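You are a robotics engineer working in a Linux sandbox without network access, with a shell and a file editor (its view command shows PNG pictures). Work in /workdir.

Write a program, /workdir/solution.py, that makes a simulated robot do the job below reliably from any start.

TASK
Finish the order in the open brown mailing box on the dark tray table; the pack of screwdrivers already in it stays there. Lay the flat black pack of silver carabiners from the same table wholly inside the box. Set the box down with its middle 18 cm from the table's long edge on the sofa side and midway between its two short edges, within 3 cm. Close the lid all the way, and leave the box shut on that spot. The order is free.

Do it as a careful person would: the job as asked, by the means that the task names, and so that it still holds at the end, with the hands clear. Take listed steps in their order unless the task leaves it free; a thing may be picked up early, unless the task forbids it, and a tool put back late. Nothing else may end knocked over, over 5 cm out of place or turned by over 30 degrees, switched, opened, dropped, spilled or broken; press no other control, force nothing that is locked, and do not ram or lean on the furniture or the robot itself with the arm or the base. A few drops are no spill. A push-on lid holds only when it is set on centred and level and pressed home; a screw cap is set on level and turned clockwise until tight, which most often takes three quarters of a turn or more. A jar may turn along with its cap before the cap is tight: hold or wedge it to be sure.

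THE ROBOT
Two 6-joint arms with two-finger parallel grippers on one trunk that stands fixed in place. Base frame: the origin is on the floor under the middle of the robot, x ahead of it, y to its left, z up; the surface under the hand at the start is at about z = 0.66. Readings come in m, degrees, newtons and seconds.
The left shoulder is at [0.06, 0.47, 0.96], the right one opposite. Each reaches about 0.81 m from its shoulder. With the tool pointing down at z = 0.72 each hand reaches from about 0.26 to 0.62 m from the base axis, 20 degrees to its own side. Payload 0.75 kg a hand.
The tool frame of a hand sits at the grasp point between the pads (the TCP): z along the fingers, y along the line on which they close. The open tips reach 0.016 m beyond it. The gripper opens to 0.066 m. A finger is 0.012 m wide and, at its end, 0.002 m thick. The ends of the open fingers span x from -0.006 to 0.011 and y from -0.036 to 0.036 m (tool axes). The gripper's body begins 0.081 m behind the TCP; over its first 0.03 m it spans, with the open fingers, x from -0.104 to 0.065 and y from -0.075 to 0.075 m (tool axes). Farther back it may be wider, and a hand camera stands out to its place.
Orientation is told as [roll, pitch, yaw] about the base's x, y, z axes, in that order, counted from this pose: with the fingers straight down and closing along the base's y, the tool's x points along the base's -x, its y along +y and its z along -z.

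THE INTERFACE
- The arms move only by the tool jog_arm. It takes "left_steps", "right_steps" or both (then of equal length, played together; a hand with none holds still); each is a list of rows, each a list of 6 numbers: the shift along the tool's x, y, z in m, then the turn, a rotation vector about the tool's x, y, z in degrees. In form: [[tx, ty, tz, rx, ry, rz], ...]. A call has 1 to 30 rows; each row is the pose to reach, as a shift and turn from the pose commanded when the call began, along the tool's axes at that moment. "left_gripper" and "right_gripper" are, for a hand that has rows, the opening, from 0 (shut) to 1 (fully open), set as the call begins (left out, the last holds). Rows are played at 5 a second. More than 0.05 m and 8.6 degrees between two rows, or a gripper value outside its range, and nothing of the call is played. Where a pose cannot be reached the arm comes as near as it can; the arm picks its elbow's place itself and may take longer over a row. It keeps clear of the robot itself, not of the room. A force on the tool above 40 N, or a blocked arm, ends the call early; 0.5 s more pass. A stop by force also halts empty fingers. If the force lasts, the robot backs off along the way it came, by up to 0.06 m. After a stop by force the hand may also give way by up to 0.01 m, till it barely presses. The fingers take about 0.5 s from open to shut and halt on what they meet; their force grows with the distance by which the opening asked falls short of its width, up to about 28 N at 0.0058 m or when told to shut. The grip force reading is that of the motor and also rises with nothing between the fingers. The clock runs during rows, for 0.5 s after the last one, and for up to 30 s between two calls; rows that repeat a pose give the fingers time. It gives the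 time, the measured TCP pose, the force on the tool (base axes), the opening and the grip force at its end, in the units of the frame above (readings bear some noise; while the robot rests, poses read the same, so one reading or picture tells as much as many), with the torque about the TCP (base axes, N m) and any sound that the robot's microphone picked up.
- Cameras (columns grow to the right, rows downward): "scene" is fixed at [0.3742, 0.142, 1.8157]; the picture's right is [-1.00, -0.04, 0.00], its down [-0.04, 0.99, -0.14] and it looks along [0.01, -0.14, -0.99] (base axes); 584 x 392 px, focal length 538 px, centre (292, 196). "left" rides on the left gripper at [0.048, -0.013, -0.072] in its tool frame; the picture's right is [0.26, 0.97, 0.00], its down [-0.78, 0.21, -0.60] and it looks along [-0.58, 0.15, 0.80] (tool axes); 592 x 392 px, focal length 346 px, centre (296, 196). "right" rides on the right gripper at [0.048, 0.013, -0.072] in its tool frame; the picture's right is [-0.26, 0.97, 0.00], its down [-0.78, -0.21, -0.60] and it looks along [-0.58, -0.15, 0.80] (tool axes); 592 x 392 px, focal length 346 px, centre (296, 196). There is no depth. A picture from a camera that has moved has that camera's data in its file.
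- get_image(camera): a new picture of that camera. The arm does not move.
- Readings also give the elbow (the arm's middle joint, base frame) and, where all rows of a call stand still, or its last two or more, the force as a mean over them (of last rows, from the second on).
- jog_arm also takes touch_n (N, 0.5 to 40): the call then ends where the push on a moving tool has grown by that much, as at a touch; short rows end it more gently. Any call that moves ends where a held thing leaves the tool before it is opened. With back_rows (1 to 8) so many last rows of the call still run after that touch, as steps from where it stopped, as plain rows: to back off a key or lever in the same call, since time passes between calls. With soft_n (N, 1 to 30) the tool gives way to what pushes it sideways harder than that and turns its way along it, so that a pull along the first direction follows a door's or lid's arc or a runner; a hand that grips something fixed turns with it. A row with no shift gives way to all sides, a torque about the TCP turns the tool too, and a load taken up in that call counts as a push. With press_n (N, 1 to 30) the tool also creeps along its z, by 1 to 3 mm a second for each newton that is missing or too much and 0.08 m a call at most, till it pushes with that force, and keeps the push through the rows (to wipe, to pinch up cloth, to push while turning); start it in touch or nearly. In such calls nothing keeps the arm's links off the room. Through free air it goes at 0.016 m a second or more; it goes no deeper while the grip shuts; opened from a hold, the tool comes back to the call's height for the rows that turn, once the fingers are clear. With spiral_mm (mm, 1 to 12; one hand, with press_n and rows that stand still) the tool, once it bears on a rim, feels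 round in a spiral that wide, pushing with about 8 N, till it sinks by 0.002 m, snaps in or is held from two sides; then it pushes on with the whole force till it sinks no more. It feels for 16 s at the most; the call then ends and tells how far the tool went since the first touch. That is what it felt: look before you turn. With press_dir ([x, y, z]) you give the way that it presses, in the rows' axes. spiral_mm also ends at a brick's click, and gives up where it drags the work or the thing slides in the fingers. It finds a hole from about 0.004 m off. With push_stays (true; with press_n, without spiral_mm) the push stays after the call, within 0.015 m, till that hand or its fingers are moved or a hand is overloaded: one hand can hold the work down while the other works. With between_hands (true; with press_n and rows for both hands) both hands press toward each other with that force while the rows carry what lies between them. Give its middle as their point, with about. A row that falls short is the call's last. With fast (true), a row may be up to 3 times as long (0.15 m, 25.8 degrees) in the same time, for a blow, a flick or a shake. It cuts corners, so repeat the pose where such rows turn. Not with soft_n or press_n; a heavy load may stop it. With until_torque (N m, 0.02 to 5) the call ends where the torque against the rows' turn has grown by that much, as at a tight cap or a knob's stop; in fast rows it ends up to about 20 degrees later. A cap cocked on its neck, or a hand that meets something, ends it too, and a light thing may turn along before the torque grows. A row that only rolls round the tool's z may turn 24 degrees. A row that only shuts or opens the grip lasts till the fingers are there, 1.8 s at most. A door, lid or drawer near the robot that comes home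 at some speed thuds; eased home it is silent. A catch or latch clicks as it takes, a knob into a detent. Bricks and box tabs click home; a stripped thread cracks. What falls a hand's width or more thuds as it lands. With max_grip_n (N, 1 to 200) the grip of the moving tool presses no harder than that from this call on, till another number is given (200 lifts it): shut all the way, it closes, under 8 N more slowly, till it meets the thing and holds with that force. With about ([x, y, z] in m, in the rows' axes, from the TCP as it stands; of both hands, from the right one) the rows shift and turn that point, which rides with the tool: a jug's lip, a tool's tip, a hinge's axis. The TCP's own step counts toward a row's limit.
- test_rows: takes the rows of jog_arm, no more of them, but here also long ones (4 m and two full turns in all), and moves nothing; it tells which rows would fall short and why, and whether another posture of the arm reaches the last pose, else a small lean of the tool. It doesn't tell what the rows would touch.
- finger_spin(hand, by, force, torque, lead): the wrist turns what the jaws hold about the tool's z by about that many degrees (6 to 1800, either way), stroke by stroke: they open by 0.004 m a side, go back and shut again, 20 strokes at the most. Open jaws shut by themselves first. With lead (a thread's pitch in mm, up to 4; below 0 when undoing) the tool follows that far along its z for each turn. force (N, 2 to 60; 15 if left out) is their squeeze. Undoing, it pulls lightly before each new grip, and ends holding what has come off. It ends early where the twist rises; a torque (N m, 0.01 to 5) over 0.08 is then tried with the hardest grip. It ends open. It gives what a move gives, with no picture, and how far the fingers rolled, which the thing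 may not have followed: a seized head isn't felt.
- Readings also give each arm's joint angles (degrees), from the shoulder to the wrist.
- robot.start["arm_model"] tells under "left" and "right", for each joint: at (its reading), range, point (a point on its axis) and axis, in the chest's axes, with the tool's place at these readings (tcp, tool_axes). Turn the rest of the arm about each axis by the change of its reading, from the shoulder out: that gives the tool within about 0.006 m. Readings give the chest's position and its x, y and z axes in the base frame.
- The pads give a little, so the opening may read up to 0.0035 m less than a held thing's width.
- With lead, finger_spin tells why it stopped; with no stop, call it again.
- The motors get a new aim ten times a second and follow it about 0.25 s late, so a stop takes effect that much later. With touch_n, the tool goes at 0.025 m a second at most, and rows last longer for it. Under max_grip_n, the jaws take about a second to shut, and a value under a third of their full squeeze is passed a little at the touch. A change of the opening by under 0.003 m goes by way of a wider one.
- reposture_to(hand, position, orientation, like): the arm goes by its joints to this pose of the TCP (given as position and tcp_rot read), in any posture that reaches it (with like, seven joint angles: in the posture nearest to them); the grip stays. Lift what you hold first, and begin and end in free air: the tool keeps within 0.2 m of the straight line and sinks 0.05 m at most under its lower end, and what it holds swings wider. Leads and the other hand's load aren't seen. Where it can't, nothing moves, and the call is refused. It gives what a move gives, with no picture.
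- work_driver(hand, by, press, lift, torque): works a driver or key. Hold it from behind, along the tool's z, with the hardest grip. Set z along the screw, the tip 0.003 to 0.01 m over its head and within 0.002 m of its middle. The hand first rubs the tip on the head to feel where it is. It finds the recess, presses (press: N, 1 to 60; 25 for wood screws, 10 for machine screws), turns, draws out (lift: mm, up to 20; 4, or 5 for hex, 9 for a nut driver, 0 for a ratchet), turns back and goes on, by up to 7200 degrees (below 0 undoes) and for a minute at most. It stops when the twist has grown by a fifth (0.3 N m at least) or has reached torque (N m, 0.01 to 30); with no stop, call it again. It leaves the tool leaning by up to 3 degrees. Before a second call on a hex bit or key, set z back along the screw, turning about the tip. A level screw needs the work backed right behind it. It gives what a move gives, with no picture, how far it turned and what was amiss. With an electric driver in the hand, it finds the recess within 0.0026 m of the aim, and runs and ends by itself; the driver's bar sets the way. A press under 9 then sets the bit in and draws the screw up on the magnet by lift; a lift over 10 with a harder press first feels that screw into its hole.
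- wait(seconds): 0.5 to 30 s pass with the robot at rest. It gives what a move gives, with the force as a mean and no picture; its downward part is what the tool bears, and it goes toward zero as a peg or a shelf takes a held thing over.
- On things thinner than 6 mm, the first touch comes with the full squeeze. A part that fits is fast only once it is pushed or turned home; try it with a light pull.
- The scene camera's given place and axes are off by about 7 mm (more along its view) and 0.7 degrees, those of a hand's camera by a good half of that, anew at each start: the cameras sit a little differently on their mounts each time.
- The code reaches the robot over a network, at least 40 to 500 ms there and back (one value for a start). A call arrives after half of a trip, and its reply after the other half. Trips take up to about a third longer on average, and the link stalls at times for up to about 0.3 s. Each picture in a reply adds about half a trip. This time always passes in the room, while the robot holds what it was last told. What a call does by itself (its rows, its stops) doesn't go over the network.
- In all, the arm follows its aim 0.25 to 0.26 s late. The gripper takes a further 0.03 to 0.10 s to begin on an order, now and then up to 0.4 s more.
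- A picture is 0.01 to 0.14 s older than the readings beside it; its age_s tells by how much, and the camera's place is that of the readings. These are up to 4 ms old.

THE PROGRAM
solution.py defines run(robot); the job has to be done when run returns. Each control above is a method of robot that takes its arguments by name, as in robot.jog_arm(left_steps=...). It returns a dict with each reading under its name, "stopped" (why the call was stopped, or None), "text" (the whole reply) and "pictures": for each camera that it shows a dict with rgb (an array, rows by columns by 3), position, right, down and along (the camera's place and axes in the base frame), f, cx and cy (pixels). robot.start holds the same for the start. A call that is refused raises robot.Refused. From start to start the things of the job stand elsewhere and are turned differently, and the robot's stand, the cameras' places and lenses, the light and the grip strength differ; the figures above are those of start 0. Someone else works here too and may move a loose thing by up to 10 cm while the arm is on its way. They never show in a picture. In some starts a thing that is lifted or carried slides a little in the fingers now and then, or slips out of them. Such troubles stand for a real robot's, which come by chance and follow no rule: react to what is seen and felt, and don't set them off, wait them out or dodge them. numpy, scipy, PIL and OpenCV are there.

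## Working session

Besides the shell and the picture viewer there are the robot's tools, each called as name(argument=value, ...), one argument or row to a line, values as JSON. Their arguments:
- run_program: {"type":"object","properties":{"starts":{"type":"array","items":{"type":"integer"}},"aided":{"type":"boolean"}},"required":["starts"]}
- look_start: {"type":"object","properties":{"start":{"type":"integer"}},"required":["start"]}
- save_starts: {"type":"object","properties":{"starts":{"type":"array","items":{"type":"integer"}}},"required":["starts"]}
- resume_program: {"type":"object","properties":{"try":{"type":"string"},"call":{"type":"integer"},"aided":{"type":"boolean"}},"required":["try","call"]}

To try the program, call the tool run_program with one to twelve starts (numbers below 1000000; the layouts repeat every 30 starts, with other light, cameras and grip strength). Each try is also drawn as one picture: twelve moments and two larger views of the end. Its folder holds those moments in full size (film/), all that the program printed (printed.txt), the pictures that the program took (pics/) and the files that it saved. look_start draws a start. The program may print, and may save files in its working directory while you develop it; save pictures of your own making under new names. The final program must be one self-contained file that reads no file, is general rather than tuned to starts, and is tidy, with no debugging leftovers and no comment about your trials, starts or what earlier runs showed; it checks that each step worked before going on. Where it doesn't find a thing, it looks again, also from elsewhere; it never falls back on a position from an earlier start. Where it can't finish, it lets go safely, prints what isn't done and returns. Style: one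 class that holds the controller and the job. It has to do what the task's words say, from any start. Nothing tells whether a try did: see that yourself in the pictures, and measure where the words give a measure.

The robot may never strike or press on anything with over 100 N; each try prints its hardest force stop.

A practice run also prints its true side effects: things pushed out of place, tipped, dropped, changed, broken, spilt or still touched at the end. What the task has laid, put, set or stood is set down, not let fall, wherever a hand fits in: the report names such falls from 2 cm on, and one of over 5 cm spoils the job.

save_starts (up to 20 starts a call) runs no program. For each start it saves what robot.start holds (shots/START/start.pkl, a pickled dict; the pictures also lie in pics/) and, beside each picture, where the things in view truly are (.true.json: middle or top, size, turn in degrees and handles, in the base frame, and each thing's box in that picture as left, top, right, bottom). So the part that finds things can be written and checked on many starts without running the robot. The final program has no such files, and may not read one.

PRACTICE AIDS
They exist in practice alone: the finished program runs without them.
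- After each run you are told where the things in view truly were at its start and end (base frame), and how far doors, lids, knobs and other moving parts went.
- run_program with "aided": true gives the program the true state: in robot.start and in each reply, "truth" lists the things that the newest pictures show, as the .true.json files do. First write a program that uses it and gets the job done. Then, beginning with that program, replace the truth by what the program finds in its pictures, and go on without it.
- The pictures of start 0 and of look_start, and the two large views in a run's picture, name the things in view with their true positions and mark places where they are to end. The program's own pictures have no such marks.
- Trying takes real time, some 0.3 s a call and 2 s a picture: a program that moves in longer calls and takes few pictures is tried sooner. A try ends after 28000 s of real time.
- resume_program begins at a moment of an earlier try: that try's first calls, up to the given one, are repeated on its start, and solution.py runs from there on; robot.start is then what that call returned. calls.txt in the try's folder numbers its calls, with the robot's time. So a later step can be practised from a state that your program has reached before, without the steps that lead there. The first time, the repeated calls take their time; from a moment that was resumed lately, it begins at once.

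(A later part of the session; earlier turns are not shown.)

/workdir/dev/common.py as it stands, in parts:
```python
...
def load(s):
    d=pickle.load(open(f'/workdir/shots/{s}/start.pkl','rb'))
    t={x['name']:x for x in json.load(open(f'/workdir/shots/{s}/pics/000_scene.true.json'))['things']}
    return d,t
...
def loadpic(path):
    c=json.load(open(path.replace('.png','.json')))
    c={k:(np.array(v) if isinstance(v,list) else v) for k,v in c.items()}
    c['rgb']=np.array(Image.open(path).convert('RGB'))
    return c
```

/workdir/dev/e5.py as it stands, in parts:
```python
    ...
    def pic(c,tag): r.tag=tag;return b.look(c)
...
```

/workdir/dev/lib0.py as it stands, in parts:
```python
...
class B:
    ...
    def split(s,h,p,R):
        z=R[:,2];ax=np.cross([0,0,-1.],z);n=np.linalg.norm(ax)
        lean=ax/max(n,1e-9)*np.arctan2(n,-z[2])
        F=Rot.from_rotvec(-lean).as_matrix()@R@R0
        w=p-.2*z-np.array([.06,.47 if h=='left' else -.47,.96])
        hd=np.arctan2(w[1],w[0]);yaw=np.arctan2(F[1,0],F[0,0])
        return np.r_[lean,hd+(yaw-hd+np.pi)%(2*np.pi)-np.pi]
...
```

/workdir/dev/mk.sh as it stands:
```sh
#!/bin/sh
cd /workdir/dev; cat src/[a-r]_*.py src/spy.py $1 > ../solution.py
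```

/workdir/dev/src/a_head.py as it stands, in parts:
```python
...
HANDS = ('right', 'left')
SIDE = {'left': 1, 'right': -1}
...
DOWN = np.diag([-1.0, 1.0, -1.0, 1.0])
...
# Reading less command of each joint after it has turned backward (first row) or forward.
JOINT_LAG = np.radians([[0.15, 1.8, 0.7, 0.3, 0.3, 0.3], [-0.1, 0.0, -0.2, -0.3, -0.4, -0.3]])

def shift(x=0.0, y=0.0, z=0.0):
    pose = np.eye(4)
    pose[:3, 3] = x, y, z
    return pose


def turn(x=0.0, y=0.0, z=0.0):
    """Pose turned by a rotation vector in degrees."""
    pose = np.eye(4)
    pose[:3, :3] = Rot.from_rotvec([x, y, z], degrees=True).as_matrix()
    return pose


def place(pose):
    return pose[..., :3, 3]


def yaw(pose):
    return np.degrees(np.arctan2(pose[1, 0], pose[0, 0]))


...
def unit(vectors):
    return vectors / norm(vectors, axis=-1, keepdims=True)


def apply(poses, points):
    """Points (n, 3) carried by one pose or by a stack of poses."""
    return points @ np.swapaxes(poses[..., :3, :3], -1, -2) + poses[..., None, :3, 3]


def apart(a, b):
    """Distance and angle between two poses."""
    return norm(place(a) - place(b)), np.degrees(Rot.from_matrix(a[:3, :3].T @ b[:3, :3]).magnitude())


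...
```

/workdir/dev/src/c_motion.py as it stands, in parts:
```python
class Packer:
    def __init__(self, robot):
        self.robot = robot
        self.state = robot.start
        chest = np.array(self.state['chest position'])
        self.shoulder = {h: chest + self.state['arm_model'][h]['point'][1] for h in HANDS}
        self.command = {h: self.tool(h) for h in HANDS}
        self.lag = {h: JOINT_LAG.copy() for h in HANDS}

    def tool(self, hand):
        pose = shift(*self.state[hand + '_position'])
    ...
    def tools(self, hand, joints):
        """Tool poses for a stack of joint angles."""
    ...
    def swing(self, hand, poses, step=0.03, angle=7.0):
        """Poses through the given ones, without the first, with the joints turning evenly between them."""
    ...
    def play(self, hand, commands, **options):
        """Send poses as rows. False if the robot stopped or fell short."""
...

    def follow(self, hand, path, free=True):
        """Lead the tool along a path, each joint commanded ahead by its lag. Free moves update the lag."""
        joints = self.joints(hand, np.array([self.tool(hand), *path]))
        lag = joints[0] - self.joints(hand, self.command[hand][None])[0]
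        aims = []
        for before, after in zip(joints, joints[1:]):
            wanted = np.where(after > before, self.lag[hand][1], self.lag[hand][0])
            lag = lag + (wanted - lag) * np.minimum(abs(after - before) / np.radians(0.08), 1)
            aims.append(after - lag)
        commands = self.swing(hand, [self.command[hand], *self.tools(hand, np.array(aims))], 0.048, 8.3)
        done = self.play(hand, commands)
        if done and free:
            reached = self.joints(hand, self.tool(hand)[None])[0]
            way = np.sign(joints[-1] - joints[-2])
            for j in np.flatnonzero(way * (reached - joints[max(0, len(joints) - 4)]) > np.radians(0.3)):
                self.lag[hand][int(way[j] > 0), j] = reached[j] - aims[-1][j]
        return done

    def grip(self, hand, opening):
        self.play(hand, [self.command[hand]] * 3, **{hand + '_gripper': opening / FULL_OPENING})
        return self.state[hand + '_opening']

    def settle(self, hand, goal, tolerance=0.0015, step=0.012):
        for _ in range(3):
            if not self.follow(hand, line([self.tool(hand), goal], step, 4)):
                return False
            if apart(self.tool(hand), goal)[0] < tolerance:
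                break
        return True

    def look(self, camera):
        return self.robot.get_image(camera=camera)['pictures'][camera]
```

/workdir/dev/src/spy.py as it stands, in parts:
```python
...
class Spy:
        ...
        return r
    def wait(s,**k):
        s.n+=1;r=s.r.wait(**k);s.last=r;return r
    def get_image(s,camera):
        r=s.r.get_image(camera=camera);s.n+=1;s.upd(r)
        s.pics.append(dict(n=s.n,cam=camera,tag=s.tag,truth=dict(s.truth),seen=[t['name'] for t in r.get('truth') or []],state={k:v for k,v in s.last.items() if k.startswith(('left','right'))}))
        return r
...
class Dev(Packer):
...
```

```bash
cd /workdir/dev; cat > src/b_vision.py <<'E'

# Table frame: middle of the top, x toward the sofa. Box frame: middle of the bottom, x toward the hinge.
TABLE_Z, TABLE_HALF, TABLE_CHAMFER = 0.66, (0.20, 0.30), 0.09
BOX_HALF, BOX_HEIGHT, WALL = (0.0925, 0.1725), 0.088, 0.004
LID_LENGTH, LID_FLAP, LID_OPEN = 0.19, 0.03, 100.0
SPOT_FROM_EDGE = 0.18
# Pack frame: middle of the card, y toward its header.
PACK_HALF = (0.081, 0.1095)
# Each carabiner: x, y and radius of one bend, y and radius of the other, thickness.
CARABINERS = np.array([(-47.5, 33, 16, -14.5, 7.5, 8), (5, 38.5, 13.2, 1, 6, 6.4), (50, 40.5, 11, 8.5, 5, 5.4),
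                       (-53.5, -56, 9.7, -82, 9.7, 5), (-9.5, -50, 11.3, -81, 11.3, 6),
                       (41, -37.5, 13.8, -78, 13.8, 8)]) / 1000
# The plate that carries the arms, as lowest and highest corner in the base frame.
PLATFORM = np.array([(-0.3, -0.6, 0.81), (0.18, 0.6, 0.845)])
# Outlines of the open fingers as the right hand's camera sees them, in the tool frame.
FINGER_OUTLINES = np.array([[(16.5, -45.2, -19.9), (7.5, -35.7, 16.2), (0.9, -33.2, 12.0), (-8.0, -33.2, -28.5)],
                            [(-6.3, 32.8, -35.5), (-2.1, 32.8, 18.3), (8.7, 32.8, 17.1), (17.2, 41.8, -15.3)]]) / 1000
# The gripper behind its fingers as balls (x, y, z, radius) in the tool frame.
HAND_BALLS = np.array([(x, y, -96, 16) for x in (-12, 12) for y in (-62, -31, 0, 31, 62)]
                      + [(-82, 0, -112, 33), (-40, 0, -112, 20), (52, 13, -78, 14), (52, -13, -78, 14),
                         (0, 0, -145, 35), (0, 0, -200, 40)]) / 1000


def corners(half, z=0.0):
    return np.array([(1, -1, 1), (1, 1, 1), (-1, 1, 1), (-1, -1, 1)]) * [*half, z]


def project(picture, points):
    seen = (points - picture['position']) @ np.array([picture['right'], picture['down'], picture['along']]).T
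    return seen[..., :2] / np.maximum(seen[..., 2:], 1e-3) * picture['f'] + [picture['cx'] - 0.5, picture['cy'] - 0.5]


def sample(image, pixels):
    return cv2.remap(image, pixels.astype(np.float32), None, cv2.INTER_LINEAR, borderValue=np.nan)


def brightness(picture):
    return np.log(picture['rgb'].max(-1).astype(np.float32) + 20)


def brownness(picture):
    red, _, blue = cv2.split(picture['rgb'].astype(np.float32))
    return np.log(np.maximum(red - blue, 0) + 25)


def smooth(picture, image, sigma):
    """Blurred image, NaN where the robot is in the way."""
    return np.where(picture['hidden'], np.nan, cv2.GaussianBlur(image, (0, 0), max(0.5, sigma)))


def edge_pairs(outline, eye, gap, step):
    """Points to the left and to the right of an outline as it is seen from eye, as an array (2, n, 3)."""
    points, normals = [], []
    for a, b in zip(outline, outline[1:]):
        count = max(4, int(norm(b - a) / step))
        points.append(a + (b - a) * (np.arange(count)[:, None] + 0.5) / count)
        normals.append(unit(np.cross(eye - points[-1], b - a)))
    return np.vstack(points) + np.vstack(normals) * np.array([gap, -gap])[:, None, None]


def table_marks(eye, gap):
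    """Pairs of a light and a dark point that show the table. The other *_marks do so for their things."""
    (x, y), cut = TABLE_HALF, TABLE_CHAMFER
    half = np.array([(x - cut, y, 0), (x, y - cut, 0), (x, cut - y, 0), (x - cut, -y, 0)])
    return edge_pairs([*half, *-half, half[0]], eye, gap, 0.008)


def box_marks(eye, gap, walls=(1, 2, 3)):
    pairs = []
    for wall in walls:
        ends = np.roll(corners(BOX_HALF), -wall, 0)[:2]
        if (eye - ends[0]) @ ends.sum(0) < 0:
            ends[:, 2] = BOX_HEIGHT
        pairs.append(edge_pairs(ends, eye, gap, 0.005))
    return np.hstack(pairs)


def shut_box_marks(eye, gap):
    return box_marks(eye, gap, range(4))


def pack_marks(eye, gap):
    pairs = []
    for x, y1, r1, y2, r2, wire in CARABINERS:
        angle = np.linspace(0, 2 * np.pi, 121)
        upper = np.sin(angle) > (r2 - r1) / (y1 - y2) - 1e-6
        radius = np.where(upper, r1, r2)
        ring = np.c_[x + radius * np.cos(angle), np.where(upper, y1, y2) + radius * np.sin(angle)]
        length = np.r_[0, np.cumsum(norm(np.diff(ring, axis=0), axis=1))]
        along = np.linspace(0, length[-1], int(length[-1] / 0.003), endpoint=False)
        ring = np.c_[np.interp(along, length, ring[:, 0]), np.interp(along, length, ring[:, 1]),
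                     np.full(len(along), 0.001 + 0.7 * wire)]
        normal = unit(np.cross(np.roll(ring, -1, 0) - np.roll(ring, 1, 0), eye - ring))
        pairs += [[ring + n * max(wire / 2 - gap, 0), ring + n * (wire / 2 + gap)] for n in (normal, -normal)]
    for x1, x2, y, half in ((-0.072, 0.073, 0.0805, 0.0011), (-0.072, 0.073, 0.0805, -0.0011),
                            (-0.072, 0.073, -0.0995, 0.0015), (-0.066, -0.045, 0.0915, 0.005),
                            (-0.066, -0.045, 0.0915, -0.005)):
        stripe = np.array([(x, y, 0.001) for x in np.arange(x1, x2, 0.004)])
        normal = np.array([0, np.sign(half), 0])
        pairs.append([stripe + normal * max(abs(half) - gap, 0), stripe + normal * (abs(half) + gap)])
    return np.hstack(pairs)


def search(score, spread, rounds=12, count=240):
    """The offset with the best score near zero, by repeated sampling around the best ones so far."""
    random = np.random.default_rng(0)
    mean = best = np.zeros(len(spread))
    scatter = np.diag(np.square(spread))
    for _ in range(rounds):
        tries = np.vstack([best, mean, random.multivariate_normal(mean, scatter, count)])
        top = tries[np.argsort(-score(tries))[:count // 8]]
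        scatter = 0.35 * scatter + 0.65 * (top - mean).T @ (top - mean) / len(top)
        best, mean = top[0], top.mean(0)
    return best


def fit(picture, image, marks, pose, spread, gaps=(0.005, 0.003, 0.0015)):
    """Move a pose (spread: m along and degrees about its axes) until its marks match the image.

    Returns the pose, the mean contrast of the marks in view (1 at best) and the share of them in view.
    """
    def moved(offsets):
        steps = np.tile(np.eye(4), (len(offsets), 1, 1))
        steps[:, :3, 3], steps[:, :3, :3] = offsets[:, :3], Rot.from_rotvec(offsets[:, 3:], degrees=True).as_matrix()
        return pose @ steps

    def contrast(poses):
        light, dark = (sample(blurred, project(picture, apply(poses, points))) for points in pairs)
        return np.tanh(2 * (light - dark))

    pixel = norm(picture['position'] - place(pose)) / picture['f']
    for stage, gap in enumerate(np.maximum(gaps, pixel)):
        blurred = smooth(picture, image, 0.45 * gap / pixel)
        pairs = marks(apply(inv(pose), picture['position'])[0], gap)
        narrowed = np.array(spread) * np.repeat([0.35, 0.55], 3) ** stage
        pose = moved(search(lambda offsets: np.nansum(contrast(moved(offsets)), 1), narrowed)[None])[0]
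    values = contrast(pose[None])
    seen = np.isfinite(values)
    return pose, np.nansum(values) / max(seen.sum(), 1), seen.mean()


def scan(picture, image, marks, plane, reach, yaws, cell):
    """Likely poses in the xy plane of a pose, within reach of it and at the given yaws, best first."""
    eye = apply(inv(plane), picture['position'])[0]
    rim = int(norm(marks(eye, 2 * cell), axis=2).max() * 1.15 / cell) + 3
    cells = int(reach / cell)
    x, y = np.meshgrid(*[np.arange(-cells - rim, cells + rim + 1) * cell] * 2)
    blurred = smooth(picture, image, 0.35 * cell * picture['f'] / norm(eye))
    flat = sample(blurred, project(picture, apply(plane, np.dstack([x, y, 0 * x]))))
    seen = np.isfinite(flat).astype(np.float32)
    near, wide = (cv2.GaussianBlur(np.nan_to_num(flat), (0, 0), s) / (cv2.GaussianBlur(seen, (0, 0), s) + 1e-4)
                  for s in (0.9, 3.5))
    flat = np.tanh(3 * (near - wide)) * seen
    found = []
    for angle in yaws:
        pattern = np.zeros((2 * rim + 1,) * 2, np.float32)
        for points, sign in zip(apply(turn(z=angle), marks(apply(turn(z=-angle), eye)[0], 1.5 * cell)), (1, -1)):
            points = eye + (points - eye) * eye[2] / (eye[2] - points[:, 2:])
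            column, row = np.clip(np.round(points[:, :2].T / cell).astype(int) + rim, 0, 2 * rim)
            np.add.at(pattern, (row, column), sign)
        _, value, _, at = cv2.minMaxLoc(cv2.matchTemplate(flat, cv2.GaussianBlur(pattern, (0, 0), 0.7), cv2.TM_CCORR))
        found.append((value, plane @ shift(*(np.array(at) - cells) * cell) @ turn(z=angle)))
    poses = []
    for _, pose in sorted(found, key=lambda item: -item[0]):
        if all((np.array(apart(pose, other)) > [0.02, 13]).any() for other in poses[:3]):
            poses.append(pose)
    return poses[:3]


def find(picture, image, marks, plane, reach, yaws, cell, spread):
    """The best fit among the likely poses."""
    gaps = np.array([2.5, 1.5, 0.75]) * cell
    fits = [fit(picture, image, marks, pose, spread, gaps) for pose in scan(picture, image, marks, plane, reach, yaws, cell)]
    return max(fits, key=lambda item: item[1] * item[2])

E
python - <<'E'
s=open('/workdir/dev/src/c_motion.py').read()
i=s.index('    def look(')
s=s[:i]+'''    def hand_balls(self, opening):
        """The whole gripper as balls in the tool frame."""
        fingers = [(0.004, side * (opening / 2 + out), z, radius) for side in (1, -1)
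                   for out, z, radius in ((0.002, 0.011, 0.005), (0.005, -0.012, 0.009), (0.008, -0.035, 0.012),
                                          (0.014, -0.06, 0.018))]
        return np.vstack([fingers, HAND_BALLS])

    def arm_balls(self, hand):
        """The arm and its gripper where they are now, as balls in the base frame."""
        balls = self.hand_balls(self.state[hand + '_opening'])
        balls[:, :3] = apply(self.tool(hand), balls[:, :3])
        elbow = self.state[hand + '_elbow']
        links = np.vstack([np.linspace(self.shoulder[hand], elbow, 10), np.linspace(elbow, balls[-1, :3], 10)])
        return np.vstack([balls, np.c_[links, np.full(len(links), 0.04)]])

    def look(self, camera):
        """A new picture, with the pixels marked that show the robot itself."""
        return self.annotate(camera, self.robot.get_image(camera=camera)['pictures'][camera])

    def annotate(self, camera, picture):
        picture = {key: np.array(value) for key, value in picture.items()}
        hidden = np.zeros(picture['rgb'].shape[:2], np.uint8)
        if camera == 'scene':
            (x1, y1, _), (x2, y2, z) = PLATFORM
            shapes = [np.array([(x1, y1, z), (x1, y2, z), (x2 + 0.005, y2, z), (x2 + 0.005, y1, z)])]
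            balls = np.vstack([self.arm_balls(hand) for hand in HANDS])
            sizes = (balls[:, 3] + 0.018) * picture['f'] / ((balls[:, :3] - picture['position']) @ picture['along'])
            for (column, row), size in zip(project(picture, balls[:, :3]), sizes):
                cv2.circle(hidden, (int(column), int(row)), int(size), 1, -1)
        else:
            tool = self.tool(camera)
            picture['position'] = picture['position'] + tool[:3, :3] @ self.mount[camera]
            finger = np.array([(-3, -1, 18), (10, -1, 18), (10, 5, 18), (-3, 5, 18),
                               (-9, -1, -45), (22, -1, -45), (24, 22, -45), (-9, 22, -45)]) / 1000
            finger[:, 1] += self.state[camera + '_opening'] / 2
            shapes = [apply(tool, finger * [1, side, 1]) for side in (1, -1)]
        for shape in shapes:
            cv2.fillConvexPoly(hidden, cv2.convexHull(project(picture, shape).astype(np.int32)), 1)
        return dict(picture, hidden=hidden > 0)

    def calibrate(self, hand, picture):
        """Find from the outlines of the open fingers how far the hand's camera sits off its given place."""
        outlines = FINGER_OUTLINES if hand == 'right' else FINGER_OUTLINES[:, ::-1] * [1, -1, 1]
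        tool, picture = self.tool(hand), dict(picture, hidden=False)

        def marks(eye, gap):
            return np.hstack([edge_pairs(outline, eye, gap, 0.001) for outline in outlines])

        fits = [fit(picture, brightness(picture) * 0.75, marks, shift(*picture['along'] * depth) @ tool,
                    [0.003] * 3 + [0] * 3, (0.002, 0.0006)) for depth in (-0.012, 0, 0.012)]
        pose, score, _ = max(fits, key=lambda item: item[1] * item[2])
        return self.mount[hand] - place(inv(tool) @ pose), score

'''
s=s.replace("        self.lag = {h: JOINT_LAG.copy() for h in HANDS}\n","        self.lag = {h: JOINT_LAG.copy() for h in HANDS}\n        self.mount = {h: np.zeros(3) for h in HANDS}\n")
open('/workdir/dev/src/c_motion.py','w').write(s)
E
cat > off.py <<'E'
import glob,types,time,sys
from common import load,loadpic,Image,pickle,json
for f in sorted(glob.glob('/workdir/dev/src/[a-r]_*.py')):
    globals().setdefault('_s',[]).append(open(f).read())
exec(''.join(_s))
np.set_printoptions(precision=3,suppress=True,linewidth=200)
def draw(pic,items,sc=1):
    im=pic['rgb'].copy();im[pic['hidden']]=im[pic['hidden']]//2+np.array([0,0,60],np.uint8)
    im=cv2.resize(im,None,fx=sc,fy=sc,interpolation=cv2.INTER_CUBIC)
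    for marks,T in items:
        for u in project(pic,apply(T,marks(apply(inv(T),pic['position'])[0],0)[0])): 
            x,y=((u+.5)*sc-.5).round().astype(int)
            if 0<=x<im.shape[1] and 0<=y<im.shape[0]: im[y,x]=(0,255,0)
    return im
def sheet(T,cols,out='/tmp/m.png',sc=1):
    h,w=max(t.shape[0] for t in T),max(t.shape[1] for t in T);W=np.zeros((h*((len(T)+cols-1)//cols),w*cols,3),np.uint8)
    for i,t in enumerate(T):W[i//cols*h:i//cols*h+t.shape[0],i%cols*w:i%cols*w+t.shape[1]]=t
    Image.fromarray(cv2.resize(W,None,fx=sc,fy=sc,interpolation=cv2.INTER_AREA)).save(out)
def tpose(t,name):
    t=t[name]
    if name=='mailing box':return shift(*t['centre'][:2],.66)@turn(z=t['yaw']+90)
    if name=='tray table':return shift(*t['top'])@turn(z=t['yaw']+90)
    return shift(*t['centre'][:2],t['centre'][2]-.007)@turn(z=t['yaw'])
def diff(a,b): return np.r_[(place(a)-place(b))*1000,(yaw(a)-yaw(b)+180)%360-180].round(1)
E
cat > t5.py <<'E'
from off import *
T=[]
for s in range(int(sys.argv[1]),int(sys.argv[2])):
    d,t=load(s);b=Packer(types.SimpleNamespace(start=d));p=b.annotate('scene',d['pictures']['scene']);t0=time.time()
    tab=find(p,brightness(p),table_marks,shift(.4,0,TABLE_Z),.45,range(-90,90,3),.005,(.008,.008,.01,0,0,2))
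    box=find(p,brownness(p),box_marks,tab[0],.22,range(-45,46,3),.003,(.006,.006,0,0,0,2))
    pk=find(p,brightness(p),pack_marks,tab[0],.32,range(0,360,4),.002,(.005,.005,0,0,0,2))
    e=diff(tab[0],tpose(t,'tray table'))
    print(s,'tab',e,np.array(tab[1:]).round(2),'box',(diff(box[0],tpose(t,'mailing box'))-e)[[0,1,3]],np.array(box[1:]).round(2),'pack',(diff(pk[0],tpose(t,'carabiner pack'))-e)[[0,1,3]],np.array(pk[1:]).round(2),'%.1fs'%(time.time()-t0))
    T.append(draw(p,[(table_marks,tab[0]),(box_marks,box[0]),(pack_marks,pk[0])]))
sheet(T,4,f'/tmp/m{sys.argv[1]}.png',.8)
E
export OMP_NUM_THREADS=1 OPENBLAS_NUM_THREADS=1; python t5.py 0 20 > /tmp/a.txt 2>&1 & python t5.py 20 40 >/tmp/b.txt 2>&1; wait; cat /tmp/a.txt /tmp/b.txt
```

```text
0 tab [ 24.2  10.1 -40.9   1.1] [0.47 0.58] box [-12.5 -20.6  -1.1] [0.67 0.71] pack [-13.8 -14.8  -1.5] [0.49 0.83] 3.4s
1 tab [192.   76.6 -60.4  -0.8] [0.52 0.5 ] box [-22.7 -70.3  -4.1] [0.4  0.73] pack [-177.7  -61.2   -0.2] [0.67 0.94] 3.2s
2 tab [ 22.4   4.5 -33.6  -0.3] [0.48 0.63] box [-27.3 -13.2   0.2] [0.68 0.68] pack [-30.   -7.2  -1. ] [0.53 0.78] 3.4s
3 tab [  89.  -102.9   12.4   89.4] [0.44 0.61] box [-21.3 168.9   0. ] [0.5 1. ] pack [-98.8 100.3 -89.5] [0.8  0.95] 3.7s
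4 tab [ 51.3 -24.  -18.7   0.1] [0.41 0.57] box [-53.7   5.3  -0.2] [0.73 0.71] pack [-54.3   8.5  -1.6] [0.81 0.68] 3.4s
5 tab [ -0.4 -15.7 -12.4  -0.8] [0.44 0.77] box [-4.5  4.6  0.5] [0.84 0.9 ] pack [-5.   4.   0.3] [0.75 0.54] 3.3s
6 tab [-2.   1.5 19.5 -0. ] [0.4  0.64] box [-2.7  1.9 -0.2] [0.8  0.53] pack [-3.3  0.2  0.1] [0.68 0.32] 3.1s
7 tab [ 0.8 -9.5  6.7 -0.5] [0.48 0.6 ] box [-0.1  4.8  0.7] [0.85 0.9 ] pack [2.6 3.2 0.3] [0.74 0.89] 3.0s
8 tab [-152.2   57.2 -130.9    0.3] [0.62 0.31] box [ -3.9 196.8  -1. ] [0.51 0.5 ] pack [ 87.8 -46.   -3.1] [0.34 0.8 ] 3.0s
9 tab [-0.6  0.7  2.5 -1.2] [0.53 0.73] box [-0.6 -0.7  0.8] [0.86 0.73] pack [ 117.1   -9.7 -174.9] [0.23 0.72] 3.0s
10 tab [411.6 322.3 -25.4 -81.3] [0.34 0.72] box [-198.8   30.    34.9] [0.26 1.  ] pack [ 22.6 228.3 182.6] [0.18 1.  ] 2.9s
11 tab [ 3.1  4.4 28.7  1. ] [0.59 0.54] box [-2.1 -3.  -0.9] [0.87 0.71] pack [ 2.  -1.5 -0.5] [0.65 1.  ] 2.9s
12 tab [-6.9  6.8 -8.4 -2.4] [0.43 0.75] box [ 1.9 -3.3  1.9] [0.8 1. ] pack [ 2.7 -1.8  2. ] [0.62 0.94] 2.7s
13 tab [-10.8  13.7  10.2  -0.1] [0.49 0.83] box [-1.2 -1.7  0. ] [0.8 1. ] pack [1.2 1.5 0.1] [0.68 1.  ] 2.5s
14 tab [  72.8  438.2 -269.5  -89.9] [0.34 0.62] box [  62.4 -102.1   -3.8] [0.34 0.74] pack [388.1   4.1   1.3] [0.23 1.  ] 2.7s
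15 tab [ 628.2  511.4 -251.7  -58.8] [0.32 0.78] box [ 69.1 140.1 -35.2] [0.39 0.62] pack [-133.2  133.2  -31.1] [0.21 0.92] 2.7s
16 tab [-10.2   3.6  -4.9   0.2] [0.47 0.66] box [-3.  1.  0.] [0.75 0.76] pack [-1.6  1.9 -1.2] [0.7  0.66] 2.7s
17 tab [ 2.9  1.2 13.6 -0. ] [0.57 0.53] box [   0.1 -103.5   -0.5] [0.6  0.44] pack [ 1.6  1.8 -0.4] [0.79 0.92] 2.6s
18 tab [ 89.5  15.5 -26.3  89. ] [0.35 0.73] box [  -7.  -112.7    1.2] [0.6  0.93] pack [-88.4 -25.9 -90.1] [0.78 0.69] 2.8s
19 tab [-13.5  -5.5   0.6  -1.5] [0.59 0.81] box [-0.2  0.3  0.9] [0.88 0.9 ] pack [ 0.4  2.6 -0.1] [0.42 0.71] 2.6s
20 tab [5.4 0.2 5.6 0.9] [0.63 0.87] box [ 1.2  2.  -0.8] [0.85 1.  ] pack [ 3.1  1.5 -1.1] [0.71 0.47] 3.4s
21 tab [ 69.2 -17.2   2.9   1. ] [0.44 0.72] box [-61.3   2.4  -0.9] [0.88 0.85] pack [-63.1   2.5  -2.2] [0.85 0.26] 3.1s
22 tab [365.1 298.1  13.7 -80.9] [0.27 0.81] box [-299.5 -232.    -1.5] [0.46 0.52] pack [ 66.6 184.5  98.6] [0.15 1.  ] 3.1s
23 tab [ 7.3  0.7 12.7 -1. ] [0.58 0.61] box [-2.8 -0.7 -0.2] [0.89 0.87] pack [-6.1  4.9 -2.3] [0.75 0.27] 3.4s
24 tab [  1.  -12.9  -3.2   0.7] [0.64 0.79] box [-2.3  2.7 -0.7] [0.88 1.  ] pack [352.4 408.8  10.8] [0.16 1.  ] 3.4s
25 tab [-197.9   13.3  -44.4    0.2] [0.5 0.4] box [ -7.  184.3  -1.2] [0.42 0.43] pack [200.3  -8.6  -0.9] [0.66 0.72] 3.1s
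26 tab [-6.1  3.1  2.3  0.9] [0.48 0.53] box [32.4 -0.1 -0.9] [0.6  0.43] pack [ 0.4  3.8 -2.2] [0.79 0.92] 2.7s
27 tab [11.4  5.4  4.2 -0.2] [0.49 0.81] box [ 0.5 -0.3  1. ] [0.89 1.  ] pack [ 3.5 -0.9  0.4] [0.55 1.  ] 2.8s
28 tab [3.9 4.4 1.  0.1] [0.51 0.8 ] box [-5.6 -1.1 -0.7] [0.83 1.  ] pack [-3.8  2.9 -1.4] [0.82 1.  ] 2.7s
29 tab [  9.8 -16.2  -0.7   1.6] [0.51 0.61] box [-0.1 -2.5 -2.4] [0.85 0.9 ] pack [ 0.6 -2.2 -2.5] [0.83 0.72] 2.7s
30 tab [-15.4   2.2 -11.6   0.9] [0.56 0.84] box [-3.4 -4.2 -1.1] [0.72 0.77] pack [-2.8 -2.8 -1. ] [0.59 0.65] 2.7s
31 tab [ -8.6 -10.5 -15.6   0.3] [0.6  0.55] box [-187.2  111.3    0. ] [0.29 0.84] pack [ 5.7  0.6 -0.5] [0.81 0.79] 2.9s
32 tab [22.5 -7.4 12.   2.4] [0.48 0.79] box [-15.9   1.2  -1.3] [0.85 0.7 ] pack [-13.   -0.1  -2.1] [0.49 1.  ] 2.9s
33 tab [-8.5 12.5  7.  -2.1] [0.49 0.72] box [ 1.3 -2.1  1.3] [0.78 0.71] pack [2.2 2.1 0.6] [0.71 0.51] 2.6s
34 tab [ 544.9  487.6 -207.   -57.3] [0.31 0.73] box [ 93.5 145.1 -38.5] [0.29 0.89] pack [ 18.3   0.  -25.6] [0.19 0.97] 2.6s
35 tab [-4.8  2.9 39.3  0.9] [0.56 0.53] box [  -0.8 -109.2    0. ] [0.63 0.48] pack [ 3.7 -3.5  0.5] [0.61 0.96] 2.6s
36 tab [157.7 200.6  -5.3  -2.1] [0.41 0.52] box [-157.3 -209.     2.5] [0.69 0.39] pack [-156.9 -205.4    0.5] [0.73 0.84] 2.5s
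37 tab [  1.3 -20.3  18.5   1.5] [0.46 0.7 ] box [-2.2  0.7 -1.2] [0.83 0.6 ] pack [ 429.6 -241.8    8.2] [0.16 1.  ] 2.5s
38 tab [ -7.7 -17.5 -11.9   2.7] [0.44 0.69] box [-3.2 10.  -2.8] [0.81 0.42] pack [-3.6  6.8 -2.4] [0.64 0.68] 2.5s
39 tab [230.5   8.1  23.8 -87.6] [0.26 0.79] box [-207.9   54.    -1.8] [0.51 0.85] pack [-156.9   40.3  264.8] [0.24 0.96] 2.6s
```

```bash
cd /workdir/dev; python - <<'E'
s=open('/workdir/dev/src/c_motion.py').read()
i=s.index('    def follow(');j=s.index('    def grip(')
s=s[:i]+'''    def follow(self, hand, path, free=True):
        """Lead the tool along a path, each joint commanded ahead by its lag. Free moves update the lag."""
        poses = np.array([self.tool(hand), *path])
        joints = self.joints(hand, poses)
        load = np.ones_like(joints)
        load[:, 1] = 0.2 + norm((place(poses) - self.shoulder[hand])[:, :2], axis=1) / 0.7
        lag = joints[0] - self.joints(hand, self.command[hand][None])[0]
        aims = []
        for before, after, scale in zip(joints, joints[1:], load[1:]):
            turning = np.minimum(abs(after - before) / np.radians(0.06), 1)
            lag = lag + turning * (np.where(after > before, *self.lag[hand][::-1]) * scale - lag)
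            aims.append(after - lag)
        commands = self.swing(hand, [self.command[hand], *self.tools(hand, np.array(aims + aims[-1:]))], 0.048, 8.3)
        if not self.play(hand, commands):
            return False
        if free:
            reached = self.joints(hand, self.tool(hand)[None])[0]
            way = np.sign(joints[-1] - joints[-2])
            for j in np.flatnonzero((turning == 1) & (way * (reached - joints[max(0, len(joints) - 4)]) > -0.001)):
                self.lag[hand][int(way[j] > 0), j] = np.clip((reached[j] - aims[-1][j]) / load[-1, j], -0.03, 0.06)
        return True

    def take_up(self, hand):
        """Bring a hand to its rest by an absolute move, so that its commanded pose is known from then on."""
        self.state = self.robot.reposture_to(hand=hand, position=place(REST[hand]).tolist(), orientation=[0, 0, 0],
                                             like=self.state[hand + '_joint angles'])
        self.command[hand] = self.tool(hand) if self.state['stopped'] else REST[hand]

'''+s[j:]
open('/workdir/dev/src/c_motion.py','w').write(s)
s=open('/workdir/dev/src/a_head.py').read()
s=s.replace("[[0.15, 1.8, 0.7, 0.3, 0.3, 0.3], [-0.1, 0.0, -0.2, -0.3, -0.4, -0.3]]","[[0.15, 2.1, 0.7, 0.3, 0.3, 0.3], [-0.1, -0.1, -0.4, -0.3, -0.4, -0.3]]")
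s+='''
REST = {hand: shift(0.24, 0.5 * SIDE[hand], 1.1) @ DOWN for hand in HANDS}
'''
open('/workdir/dev/src/a_head.py','w').write(s)
s=open('/workdir/dev/src/spy.py').read()
s=s.replace("    def wait(s","    def reposture_to(s,**k):\n        s.n+=1;r=s.r.reposture_to(**k);s.last=r;h=k['hand'];print('  repost',r['t'],r['stopped'],r[h+'_position'],r[h+'_tcp_rot']);return r\n    def wait(s")
open('/workdir/dev/src/spy.py','w').write(s)
E
cat > e6.py <<'E'
def experiment(r):
    b=Dev(r)
    def go(h,*T,**k): return b.follow(h,b.swing(h,[b.tool(h),*T]),**k)
    def pic(c,tag): r.tag=tag;return b.look(c)
    for h in HANDS: go(h,REST[h],free=False);b.take_up(h)
    pic('scene','parked')
    box,pack=r.pose('mailing box'),r.pose('carabiner pack')
    if int(box[0,3]*1000)%3: return
    h='left' if pack[1,3]>0 else 'right'
    for f,lean in((90,20),(-90,0)):
        P=pack@shift(.041,-.037,.016)@turn(z=f)@turn(y=-lean)@DOWN;P[0,3]=max(P[0,3],.31)
        go(h,shift(z=.2)@P,shift(z=.11)@P);pic(h,'pack11')
        if pack[0,3]+.041*pack[0,0]>.3:
            b.settle(h,shift(z=.04)@P);pic(h,'pack4')
        go(h,shift(z=.2)@P)
E
sh mk.sh e6.py
```

```text
(no output)
```

run_program(
  starts=[91,92,94,95,96,97,98,99,100,102,103,104],
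  aided=true,
)

```text
start 91: the program ran to its end; ended at 11 s after 5 calls; force stops 0; side effects: none; picture: runs/013_start91/film.png
truly, at the start (base frame, m): carabiner pack middle [0.299, -0.149, 0.667], turned -177.0 degrees; mailing box middle [0.496, 0.016, 0.704], turned -90.0 degrees; tray table top [0.407, 0.0, 0.66], turned -90.0 degrees; mailing box lid middle [0.606, 0.016, 0.855], turned to 100.0 degrees (shut 0.0, open 100.0); screwdriver pack middle [0.494, 0.016, 0.678], turned 0.0 degrees
truly, at the end (base frame, m): carabiner pack middle [0.299, -0.149, 0.667], turned -177.0 degrees; mailing box middle [0.496, 0.016, 0.704], turned -90.0 degrees; tray table top [0.407, 0.0, 0.66], turned -90.0 degrees; mailing box lid middle [0.606, 0.016, 0.855], turned to 100.0 degrees (shut 0.0, open 100.0)
truly, parts that move: mailing box lid turns from 0 (shut) to 100 (open) degrees: 100 at the start, 100 to 100 on the way, 100 at the end

start 92: the program ran to its end; ended at 34 s after 19 calls; force stops 0; side effects: none; picture: runs/013_start92/film.png
truly, at the start (base frame, m): carabiner pack middle [0.265, -0.057, 0.667], turned 4.0 degrees; mailing box middle [0.477, 0.056, 0.704], turned -90.0 degrees; mailing box lid middle [0.587, 0.056, 0.855], turned to 100.0 degrees (shut 0.0, open 100.0); screwdriver pack middle [0.475, 0.056, 0.678], turned 0.0 degrees
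truly, at the end (base frame, m): carabiner pack middle [0.265, -0.057, 0.667], turned 4.0 degrees; mailing box middle [0.477, 0.056, 0.704], turned -90.0 degrees; mailing box lid middle [0.587, 0.056, 0.855], turned to 100.0 degrees (shut 0.0, open 100.0); screwdriver pack middle [0.475, 0.056, 0.678], turned 0.0 degrees
truly, parts that move: mailing box lid turns from 0 (shut) to 100 (open) degrees: 100 at the start, 100 to 100 on the way, 100 at the end

start 94: the program ran to its end; ended at 11 s after 5 calls; force stops 0; side effects: none; picture: runs/013_start94/film.png
truly, at the start (base frame, m): carabiner pack middle [0.285, 0.056, 0.667], turned -12.0 degrees; mailing box middle [0.493, -0.004, 0.704], turned -90.0 degrees; tray table top [0.407, 0.0, 0.66], turned -90.0 degrees; mailing box lid middle [0.603, -0.004, 0.855], turned to 100.0 degrees (shut 0.0, open 100.0); screwdriver pack middle [0.491, -0.004, 0.678], turned 0.0 degrees
truly, at the end (base frame, m): carabiner pack middle [0.285, 0.056, 0.667], turned -12.0 degrees; mailing box middle [0.493, -0.004, 0.704], turned -90.0 degrees; tray table top [0.407, 0.0, 0.66], turned -90.0 degrees; mailing box lid middle [0.603, -0.004, 0.855], turned to 100.0 degrees (shut 0.0, open 100.0)
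truly, parts that move: mailing box lid turns from 0 (shut) to 100 (open) degrees: 100 at the start, 100 to 100 on the way, 100 at the end

start 95: the program ran to its end; ended at 10 s after 5 calls; force stops 0; side effects: none; picture: runs/013_start95/film.png
truly, at the start (base frame, m): carabiner pack middle [0.344, -0.142, 0.667], turned 14.0 degrees; mailing box middle [0.568, -0.054, 0.704], turned -90.0 degrees; tray table top [0.457, -0.05, 0.66], turned -90.0 degrees; mailing box lid middle [0.678, -0.054, 0.855], turned to 100.0 degrees (shut 0.0, open 100.0); screwdriver pack middle [0.566, -0.054, 0.678], turned 0.0 degrees
truly, at the end (base frame, m): carabiner pack middle [0.344, -0.142, 0.667], turned 14.0 degrees; mailing box middle [0.568, -0.054, 0.704], turned -90.0 degrees; tray table top [0.457, -0.05, 0.66], turned -90.0 degrees; mailing box lid middle [0.678, -0.054, 0.855], turned to 100.0 degrees (shut 0.0, open 100.0)
truly, parts that move: mailing box lid turns from 0 (shut) to 100 (open) degrees: 100 at the start, 100 to 100 on the way, 100 at the end

start 96: the program ran to its end; ended at 29 s after 12 calls; force stops 0; side effects: none; picture: runs/013_start96/film.png
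truly, at the start (base frame, m): carabiner pack middle [0.268, 0.012, 0.667], turned 172.0 degrees; mailing box middle [0.474, 0.019, 0.704], turned -90.0 degrees; tray table top [0.407, 0.0, 0.66], turned -90.0 degrees; mailing box lid middle [0.584, 0.019, 0.855], turned to 100.0 degrees (shut 0.0, open 100.0); screwdriver pack middle [0.472, 0.019, 0.678], turned 0.0 degrees
truly, at the end (base frame, m): carabiner pack middle [0.268, 0.012, 0.667], turned 172.0 degrees; mailing box middle [0.474, 0.019, 0.704], turned -90.0 degrees; mailing box lid middle [0.584, 0.019, 0.855], turned to 100.0 degrees (shut 0.0, open 100.0); screwdriver pack middle [0.472, 0.019, 0.678], turned 0.0 degrees
truly, parts that move: mailing box lid turns from 0 (shut) to 100 (open) degrees: 100 at the start, 100 to 100 on the way, 100 at the end

start 97: the program ran to its end; ended at 10 s after 5 calls; force stops 0; side effects: none; picture: runs/013_start97/film.png
truly, at the start (base frame, m): carabiner pack middle [0.288, -0.07, 0.667], turned 167.0 degrees; mailing box middle [0.514, -0.033, 0.704], turned -90.0 degrees; tray table top [0.407, -0.05, 0.66], turned -90.0 degrees; mailing box lid middle [0.624, -0.033, 0.855], turned to 100.0 degrees (shut 0.0, open 100.0); screwdriver pack middle [0.512, -0.033, 0.678], turned 0.0 degrees
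truly, at the end (base frame, m): carabiner pack middle [0.288, -0.07, 0.667], turned 167.0 degrees; mailing box middle [0.514, -0.033, 0.704], turned -90.0 degrees; tray table top [0.407, -0.05, 0.66], turned -90.0 degrees; mailing box lid middle [0.624, -0.033, 0.855], turned to 100.0 degrees (shut 0.0, open 100.0)
truly, parts that move: mailing box lid turns from 0 (shut) to 100 (open) degrees: 100 at the start, 100 to 100 on the way, 100 at the end

start 98: the program ran to its end; ended at 35 s after 17 calls; force stops 0; side effects: none; picture: runs/013_start98/film.png
truly, at the start (base frame, m): carabiner pack middle [0.288, -0.027, 0.667], turned -16.0 degrees; mailing box middle [0.543, -0.044, 0.704], turned -90.0 degrees; tray table top [0.407, -0.05, 0.66], turned -90.0 degrees; mailing box lid middle [0.653, -0.044, 0.855], turned to 100.0 degrees (shut 0.0, open 100.0)
truly, at the end (base frame, m): carabiner pack middle [0.288, -0.027, 0.667], turned -16.0 degrees; mailing box middle [0.543, -0.044, 0.704], turned -90.0 degrees; tray table top [0.407, -0.05, 0.66], turned -90.0 degrees; mailing box lid middle [0.653, -0.044, 0.855], turned to 100.0 degrees (shut 0.0, open 100.0); screwdriver pack middle [0.541, -0.044, 0.678], turned 0.0 degrees
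truly, parts that move: mailing box lid turns from 0 (shut) to 100 (open) degrees: 100 at the start, 100 to 100 on the way, 100 at the end

start 99: the program ran to its end; ended at 33 s after 13 calls; force stops 0; side effects: none; picture: runs/013_start99/film.png
truly, at the start (base frame, m): carabiner pack middle [0.313, -0.047, 0.667], turned -179.0 degrees; mailing box middle [0.528, -0.042, 0.704], turned -90.0 degrees; tray table top [0.457, -0.05, 0.66], turned -90.0 degrees; mailing box lid middle [0.638, -0.042, 0.855], turned to 100.0 degrees (shut 0.0, open 100.0)
truly, at the end (base frame, m): carabiner pack middle [0.313, -0.047, 0.667], turned -179.0 degrees; mailing box middle [0.528, -0.042, 0.704], turned -90.0 degrees; tray table top [0.457, -0.05, 0.66], turned -90.0 degrees; mailing box lid middle [0.638, -0.042, 0.855], turned to 100.0 degrees (shut 0.0, open 100.0); screwdriver pack middle [0.526, -0.042, 0.678], turned 0.0 degrees
truly, parts that move: mailing box lid turns from 0 (shut) to 100 (open) degrees: 100 at the start, 100 to 100 on the way, 100 at the end

start 100: the program ran to its end; ended at 13 s after 5 calls; force stops 0; side effects: none; picture: runs/013_start100/film.png
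truly, at the start (base frame, m): carabiner pack middle [0.301, -0.056, 0.667], turned -9.0 degrees; mailing box middle [0.506, 0.035, 0.704], turned -90.0 degrees; tray table top [0.407, 0.05, 0.66], turned -90.0 degrees; mailing box lid middle [0.616, 0.035, 0.855], turned to 100.0 degrees (shut 0.0, open 100.0); screwdriver pack middle [0.504, 0.035, 0.678], turned 0.0 degrees
truly, at the end (base frame, m): carabiner pack middle [0.301, -0.056, 0.667], turned -9.0 degrees; mailing box middle [0.506, 0.035, 0.704], turned -90.0 degrees; tray table top [0.407, 0.05, 0.66], turned -90.0 degrees; mailing box lid middle [0.616, 0.035, 0.855], turned to 100.0 degrees (shut 0.0, open 100.0)
truly, parts that move: mailing box lid turns from 0 (shut) to 100 (open) degrees: 100 at the start, 100 to 100 on the way, 100 at the end

start 102: the program ran to its end; ended at 10 s after 5 calls; force stops 0; side effects: none; picture: runs/013_start102/film.png
truly, at the start (base frame, m): carabiner pack middle [0.342, 0.03, 0.667], turned -174.0 degrees; mailing box middle [0.58, 0.158, 0.704], turned -90.0 degrees; tray table top [0.457, 0.15, 0.66], turned -90.0 degrees; mailing box lid middle [0.69, 0.158, 0.855], turned to 100.0 degrees (shut 0.0, open 100.0)
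truly, at the end (base frame, m): carabiner pack middle [0.342, 0.03, 0.667], turned -174.0 degrees; mailing box middle [0.58, 0.158, 0.704], turned -90.0 degrees; tray table top [0.457, 0.15, 0.66], turned -90.0 degrees; mailing box lid middle [0.69, 0.158, 0.855], turned to 100.0 degrees (shut 0.0, open 100.0); tape measure card middle [0.15, -0.775, 0.806], turned -90.0 degrees
truly, parts that move: mailing box lid turns from 0 (shut) to 100 (open) degrees: 100 at the start, 100 to 100 on the way, 100 at the end

start 103: the program ran to its end; ended at 11 s after 5 calls; force stops 0; side effects: none; picture: runs/013_start103/film.png
truly, at the start (base frame, m): carabiner pack middle [0.286, -0.18, 0.667], turned 7.0 degrees; mailing box middle [0.547, -0.032, 0.704], turned -90.0 degrees; tray table top [0.407, -0.05, 0.66], turned -90.0 degrees; mailing box lid middle [0.657, -0.032, 0.855], turned to 100.0 degrees (shut 0.0, open 100.0); screwdriver pack middle [0.545, -0.032, 0.678], turned 0.0 degrees
truly, at the end (base frame, m): carabiner pack middle [0.286, -0.18, 0.667], turned 7.0 degrees; mailing box middle [0.547, -0.032, 0.704], turned -90.0 degrees; tray table top [0.407, -0.05, 0.66], turned -90.0 degrees; mailing box lid middle [0.657, -0.032, 0.855], turned to 100.0 degrees (shut 0.0, open 100.0)
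truly, parts that move: mailing box lid turns from 0 (shut) to 100 (open) degrees: 100 at the start, 100 to 100 on the way, 100 at the end

start 104: the program ran to its end; ended at 11 s after 5 calls; force stops 0; side effects: none; picture: runs/013_start104/film.png
truly, at the start (base frame, m): carabiner pack middle [0.285, -0.047, 0.667], turned -176.0 degrees; mailing box middle [0.484, -0.066, 0.704], turned -90.0 degrees; tray table top [0.407, -0.05, 0.66], turned -90.0 degrees; mailing box lid middle [0.594, -0.066, 0.855], turned to 100.0 degrees (shut 0.0, open 100.0); screwdriver pack middle [0.482, -0.066, 0.678], turned 0.0 degrees
truly, at the end (base frame, m): carabiner pack middle [0.285, -0.047, 0.667], turned -176.0 degrees; mailing box middle [0.484, -0.066, 0.704], turned -90.0 degrees; tray table top [0.407, -0.05, 0.66], turned -90.0 degrees; mailing box lid middle [0.594, -0.066, 0.855], turned to 100.0 degrees (shut 0.0, open 100.0)
truly, parts that move: mailing box lid turns from 0 (shut) to 100 (open) degrees: 100 at the start, 100 to 100 on the way, 100 at the end
```

```bash
cd /workdir/dev; grep -hv '^$' ../runs/013_start9[28]/printed.txt | cut -c1-130; cat >> off.py <<'E'
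_d0=load(0)[0]
def runpics(run):
    """yields (meta, packer, picture) for every picture of a run"""
    _,P=pickle.load(open(run+'/log.pkl','rb'));F=[f for f in sorted(glob.glob(run+'/pics/*.png')) if '/000_' not in f]
    s=int(run.split('start')[-1]);b=Packer(types.SimpleNamespace(start=_d0))
    for m,f in zip(P,F):
        b.state=m['state'];m['file']=f;m['layout']=load(s%30)[1];m['start']=s
        if 'mount' in m:b.mount=m['mount']
        c=loadpic(f);c={k:c[k] for k in('position','right','down','along','f','cx','cy','rgb')}
        yield m,b,b.annotate(m['cam'],c)
E
cat > t6.py <<'E'
from off import *
from common import ortho
T=[]
for run in sorted(glob.glob('../runs/01[23]_*')):
    m,b,p=next(runpics(run));t=m['layout'];s=m['start']
    tab=find(p,brightness(p),table_marks,shift(.4,0,TABLE_Z),.45,range(-90,90,3),.005,(.008,.008,.01,0,0,2))
    box=find(p,brownness(p),box_marks,tab[0],.22,range(-45,46,3),.003,(.006,.006,0,0,0,2))
    pk=find(p,brightness(p),pack_marks,tab[0],.32,range(0,360,4),.002,(.005,.005,0,0,0,2))
    e=diff(tab[0],tpose(t,'tray table'))
    print(s,'tab',e,np.array(tab[1:]).round(2),'box',(diff(box[0],tpose(t,'mailing box'))-e)[[0,1,3]],np.array(box[1:]).round(2),'pack',(diff(pk[0],tpose(t,'carabiner pack'))-e)[[0,1,3]],np.array(pk[1:]).round(2))
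    if s in(92,94,95,96,97,101):
        im=draw(p,[(table_marks,tab[0]),(box_marks,box[0]),(pack_marks,pk[0])],2.5);u=(project(p,place(tab[0]))*2.5).astype(int)
        T.append(im[max(0,u[1]-350):u[1]+350,max(0,u[0]-330):u[0]+330])
sheet(T,3)
E
python t6.py
```

```text
  #1 t4 right to [ 0.24 -0.5   1.1 ] err mm [-2.4  0.9  2.1] 1.2 deg F [10.8, 0.0, 7.5] op 0.066 
  repost 5.2 None [0.2387, -0.5, 1.1008] [0.2, -0.4, 0.1]
  #3 t9 left to [0.24 0.5  1.1 ] err mm [-1.   0.3  0.5] 1.1 deg F [9.0, -0.6, 6.6] op 0.066 
  repost 9.7 None [0.2392, 0.4998, 1.0994] [-0.2, 0.2, -0.2]
  #6 t15 right to [ 0.31  -0.091  0.786] err mm [-1.1 -2.4 -3.8] 0.6 deg F [1.8, 4.0, 4.9] op 0.066 
  #8 t17 right to [ 0.31  -0.091  0.716] err mm [ 1.5 -2.1  2.1] 0.7 deg F [-6.8, -9.8, 7.0] op 0.066 
  #9 t18 right to [ 0.31  -0.091  0.716] err mm [ 0.8 -1.1 -0.2] 0.1 deg F [-8.5, -10.4, 7.2] op 0.066 
  #11 t20 right to [ 0.31  -0.091  0.876] err mm [-1.   0.1 -2.8] 0.6 deg F [-1.4, -2.2, -9.9] op 0.066 
  #13 t28 right to [ 0.31  -0.091  0.786] err mm [-2.6 -0.2 -3.1] 0.5 deg F [3.2, 4.3, 5.2] op 0.066 
  #15 t30 right to [ 0.31  -0.091  0.716] err mm [2.  3.2 2.5] 0.6 deg F [-8.6, -11.9, 5.9] op 0.066 
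  #16 t31 right to [ 0.31  -0.091  0.716] err mm [ 2.6  0.3 -0.4] 0.8 deg F [0.2, 0.8, 4.3] op 0.066 
  #17 t32 right to [ 0.31  -0.091  0.716] err mm [-2.5  1.1 -0.9] 0.4 deg F [8.0, 11.5, -8.2] op 0.066 
  #19 t34 right to [ 0.31  -0.091  0.876] err mm [-1.4 -3.4 -2.1] 0.8 deg F [2.5, 1.7, -8.2] op 0.066 
  #1 t4 right to [ 0.24 -0.5   1.1 ] err mm [-1.5 -1.8  0.9] 1.1 deg F [12.1, -0.5, 7.1] op 0.066 
  repost 4.7 None [0.2392, -0.5004, 1.0998] [0.0, -0.3, -0.2]
  #3 t9 left to [0.24 0.5  1.1 ] err mm [-1.3  0.9 -1.2] 1.2 deg F [10.6, -0.2, 6.7] op 0.066 
  repost 10.2 None [0.2384, 0.4996, 1.0983] [-0.2, 0.1, -0.1]
  #6 t16 right to [ 0.317 -0.074  0.786] err mm [-2.8 -2.9 -3.5] 0.5 deg F [3.0, 3.7, 5.3] op 0.066 
  #8 t19 right to [ 0.317 -0.074  0.716] err mm [-0.4 -2.1 -1.9] 0.8 deg F [-7.2, -10.3, 8.1] op 0.066 
  #9 t20 right to [ 0.317 -0.074  0.716] err mm [-0.4  0.7 -1.2] 0.1 deg F [1.2, 2.6, -4.2] op 0.066 
  #11 t22 right to [ 0.317 -0.074  0.876] err mm [ 0.8 -3.3 -5.5] 0.9 deg F [-1.0, -0.9, -10.2] op 0.066 
  #13 t30 right to [ 0.317 -0.074  0.786] err mm [1.4 2.8 2.4] 0.6 deg F [2.6, 3.7, 6.3] op 0.066 
  #15 t32 right to [ 0.317 -0.074  0.716] err mm [-0.1  1.2  0.9] 0.3 deg F [-8.3, -11.1, 7.1] op 0.066 
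  #17 t34 right to [ 0.317 -0.074  0.876] err mm [ 0.4  0.3 -1.7] 0.2 deg F [-0.1, -1.2, -9.1] op 0.066 
101 tab [-14.   -1.8  45.4  -0.5] [0.48 0.6 ] box [ 0.4 -4.2  0.5] [0.61 0.8 ] pack [ 7.1 -3.5  0.8] [0.55 0.98]
90 tab [ -7.   -1.6 -10.4   0.8] [0.51 1.  ] box [-3.1 -2.1 -0.6] [0.76 1.  ] pack [-2.1 -3.7 -1.2] [0.44 1.  ]
93 tab [ -3.8 -14.3   1.3   0. ] [0.45 1.  ] box [ 4.1  1.  -0.1] [0.82 1.  ] pack [ 5.1  1.8 -0.1] [0.55 1.  ]
100 tab [ 9.6 -0.1 -7.2  1. ] [0.44 0.75] box [-4.4 -2.7 -1.5] [0.75 1.  ] pack [-5.6  0.4 -2.1] [0.84 0.99]
102 tab [ 3.8 -2.6 -2.1  0.7] [0.47 1.  ] box [-3.   0.3 -0.6] [0.83 1.  ] pack [ 0.1  0.1 -0.3] [0.67 1.  ]
103 tab [-20.4 -30.    6.9  -0.1] [0.49 1.  ] box [-1.5  3.1  0.2] [0.76 1.  ] pack [ 0.7  2.7 -0.2] [0.54 1.  ]
104 tab [-7.8 -1.   9.8  0.2] [0.5 1. ] box [1.  1.3 0.2] [0.9 1. ] pack [ 3.2 -0.6  0. ] [0.76 1.  ]
91 tab [139.7  47.7  52.2   0.4] [0.36 1.  ] box [-158.6  -54.     0.4] [0.58 1.  ] pack [-153.2  -52.3    0.5] [0.63 1.  ]
92 tab [120.2  58.5  -5.5   0.7] [0.36 1.  ] box [-137.6  -62.8   -0.6] [0.63 1.  ] pack [-138.6  -60.6   -1.4] [0.76 0.66]
94 tab [12.3  2.5  6.7  0. ] [0.47 1.  ] box [-4.3 -0.7  0. ] [0.87 1.  ] pack [-0.2  2.2 -1. ] [0.78 1.  ]
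95 tab [-2.4 -7.6  3.9  0. ] [0.57 1.  ] box [8.1 0.9 0.5] [0.78 1.  ] pack [8.5 0.1 0.6] [0.85 1.  ]
96 tab [153.4  68.9 -40.3  -0.6] [0.33 1.  ] box [-153.1  -69.5    0.5] [0.56 1.  ] pack [-155.6  -67.    -0.4] [0.72 0.78]
97 tab [-6.8 24.8 -6.6  0.7] [0.51 0.93] box [-1.6 -1.7 -0.6] [0.81 1.  ] pack [-0.8 -2.  -1.2] [0.78 0.99]
98 tab [-1.5 -5.6 24.5  0.9] [0.52 1.  ] box [-4.1  2.6 -0.4] [0.85 1.  ] pack [-2.5  1.2 -0.5] [0.75 1.  ]
99 tab [20.7 12.9  8.8  0. ] [0.65 1.  ] box [-4.2  0.   0.1] [0.86 1.  ] pack [-0.3 -0.5  0.1] [0.78 1.  ]
```

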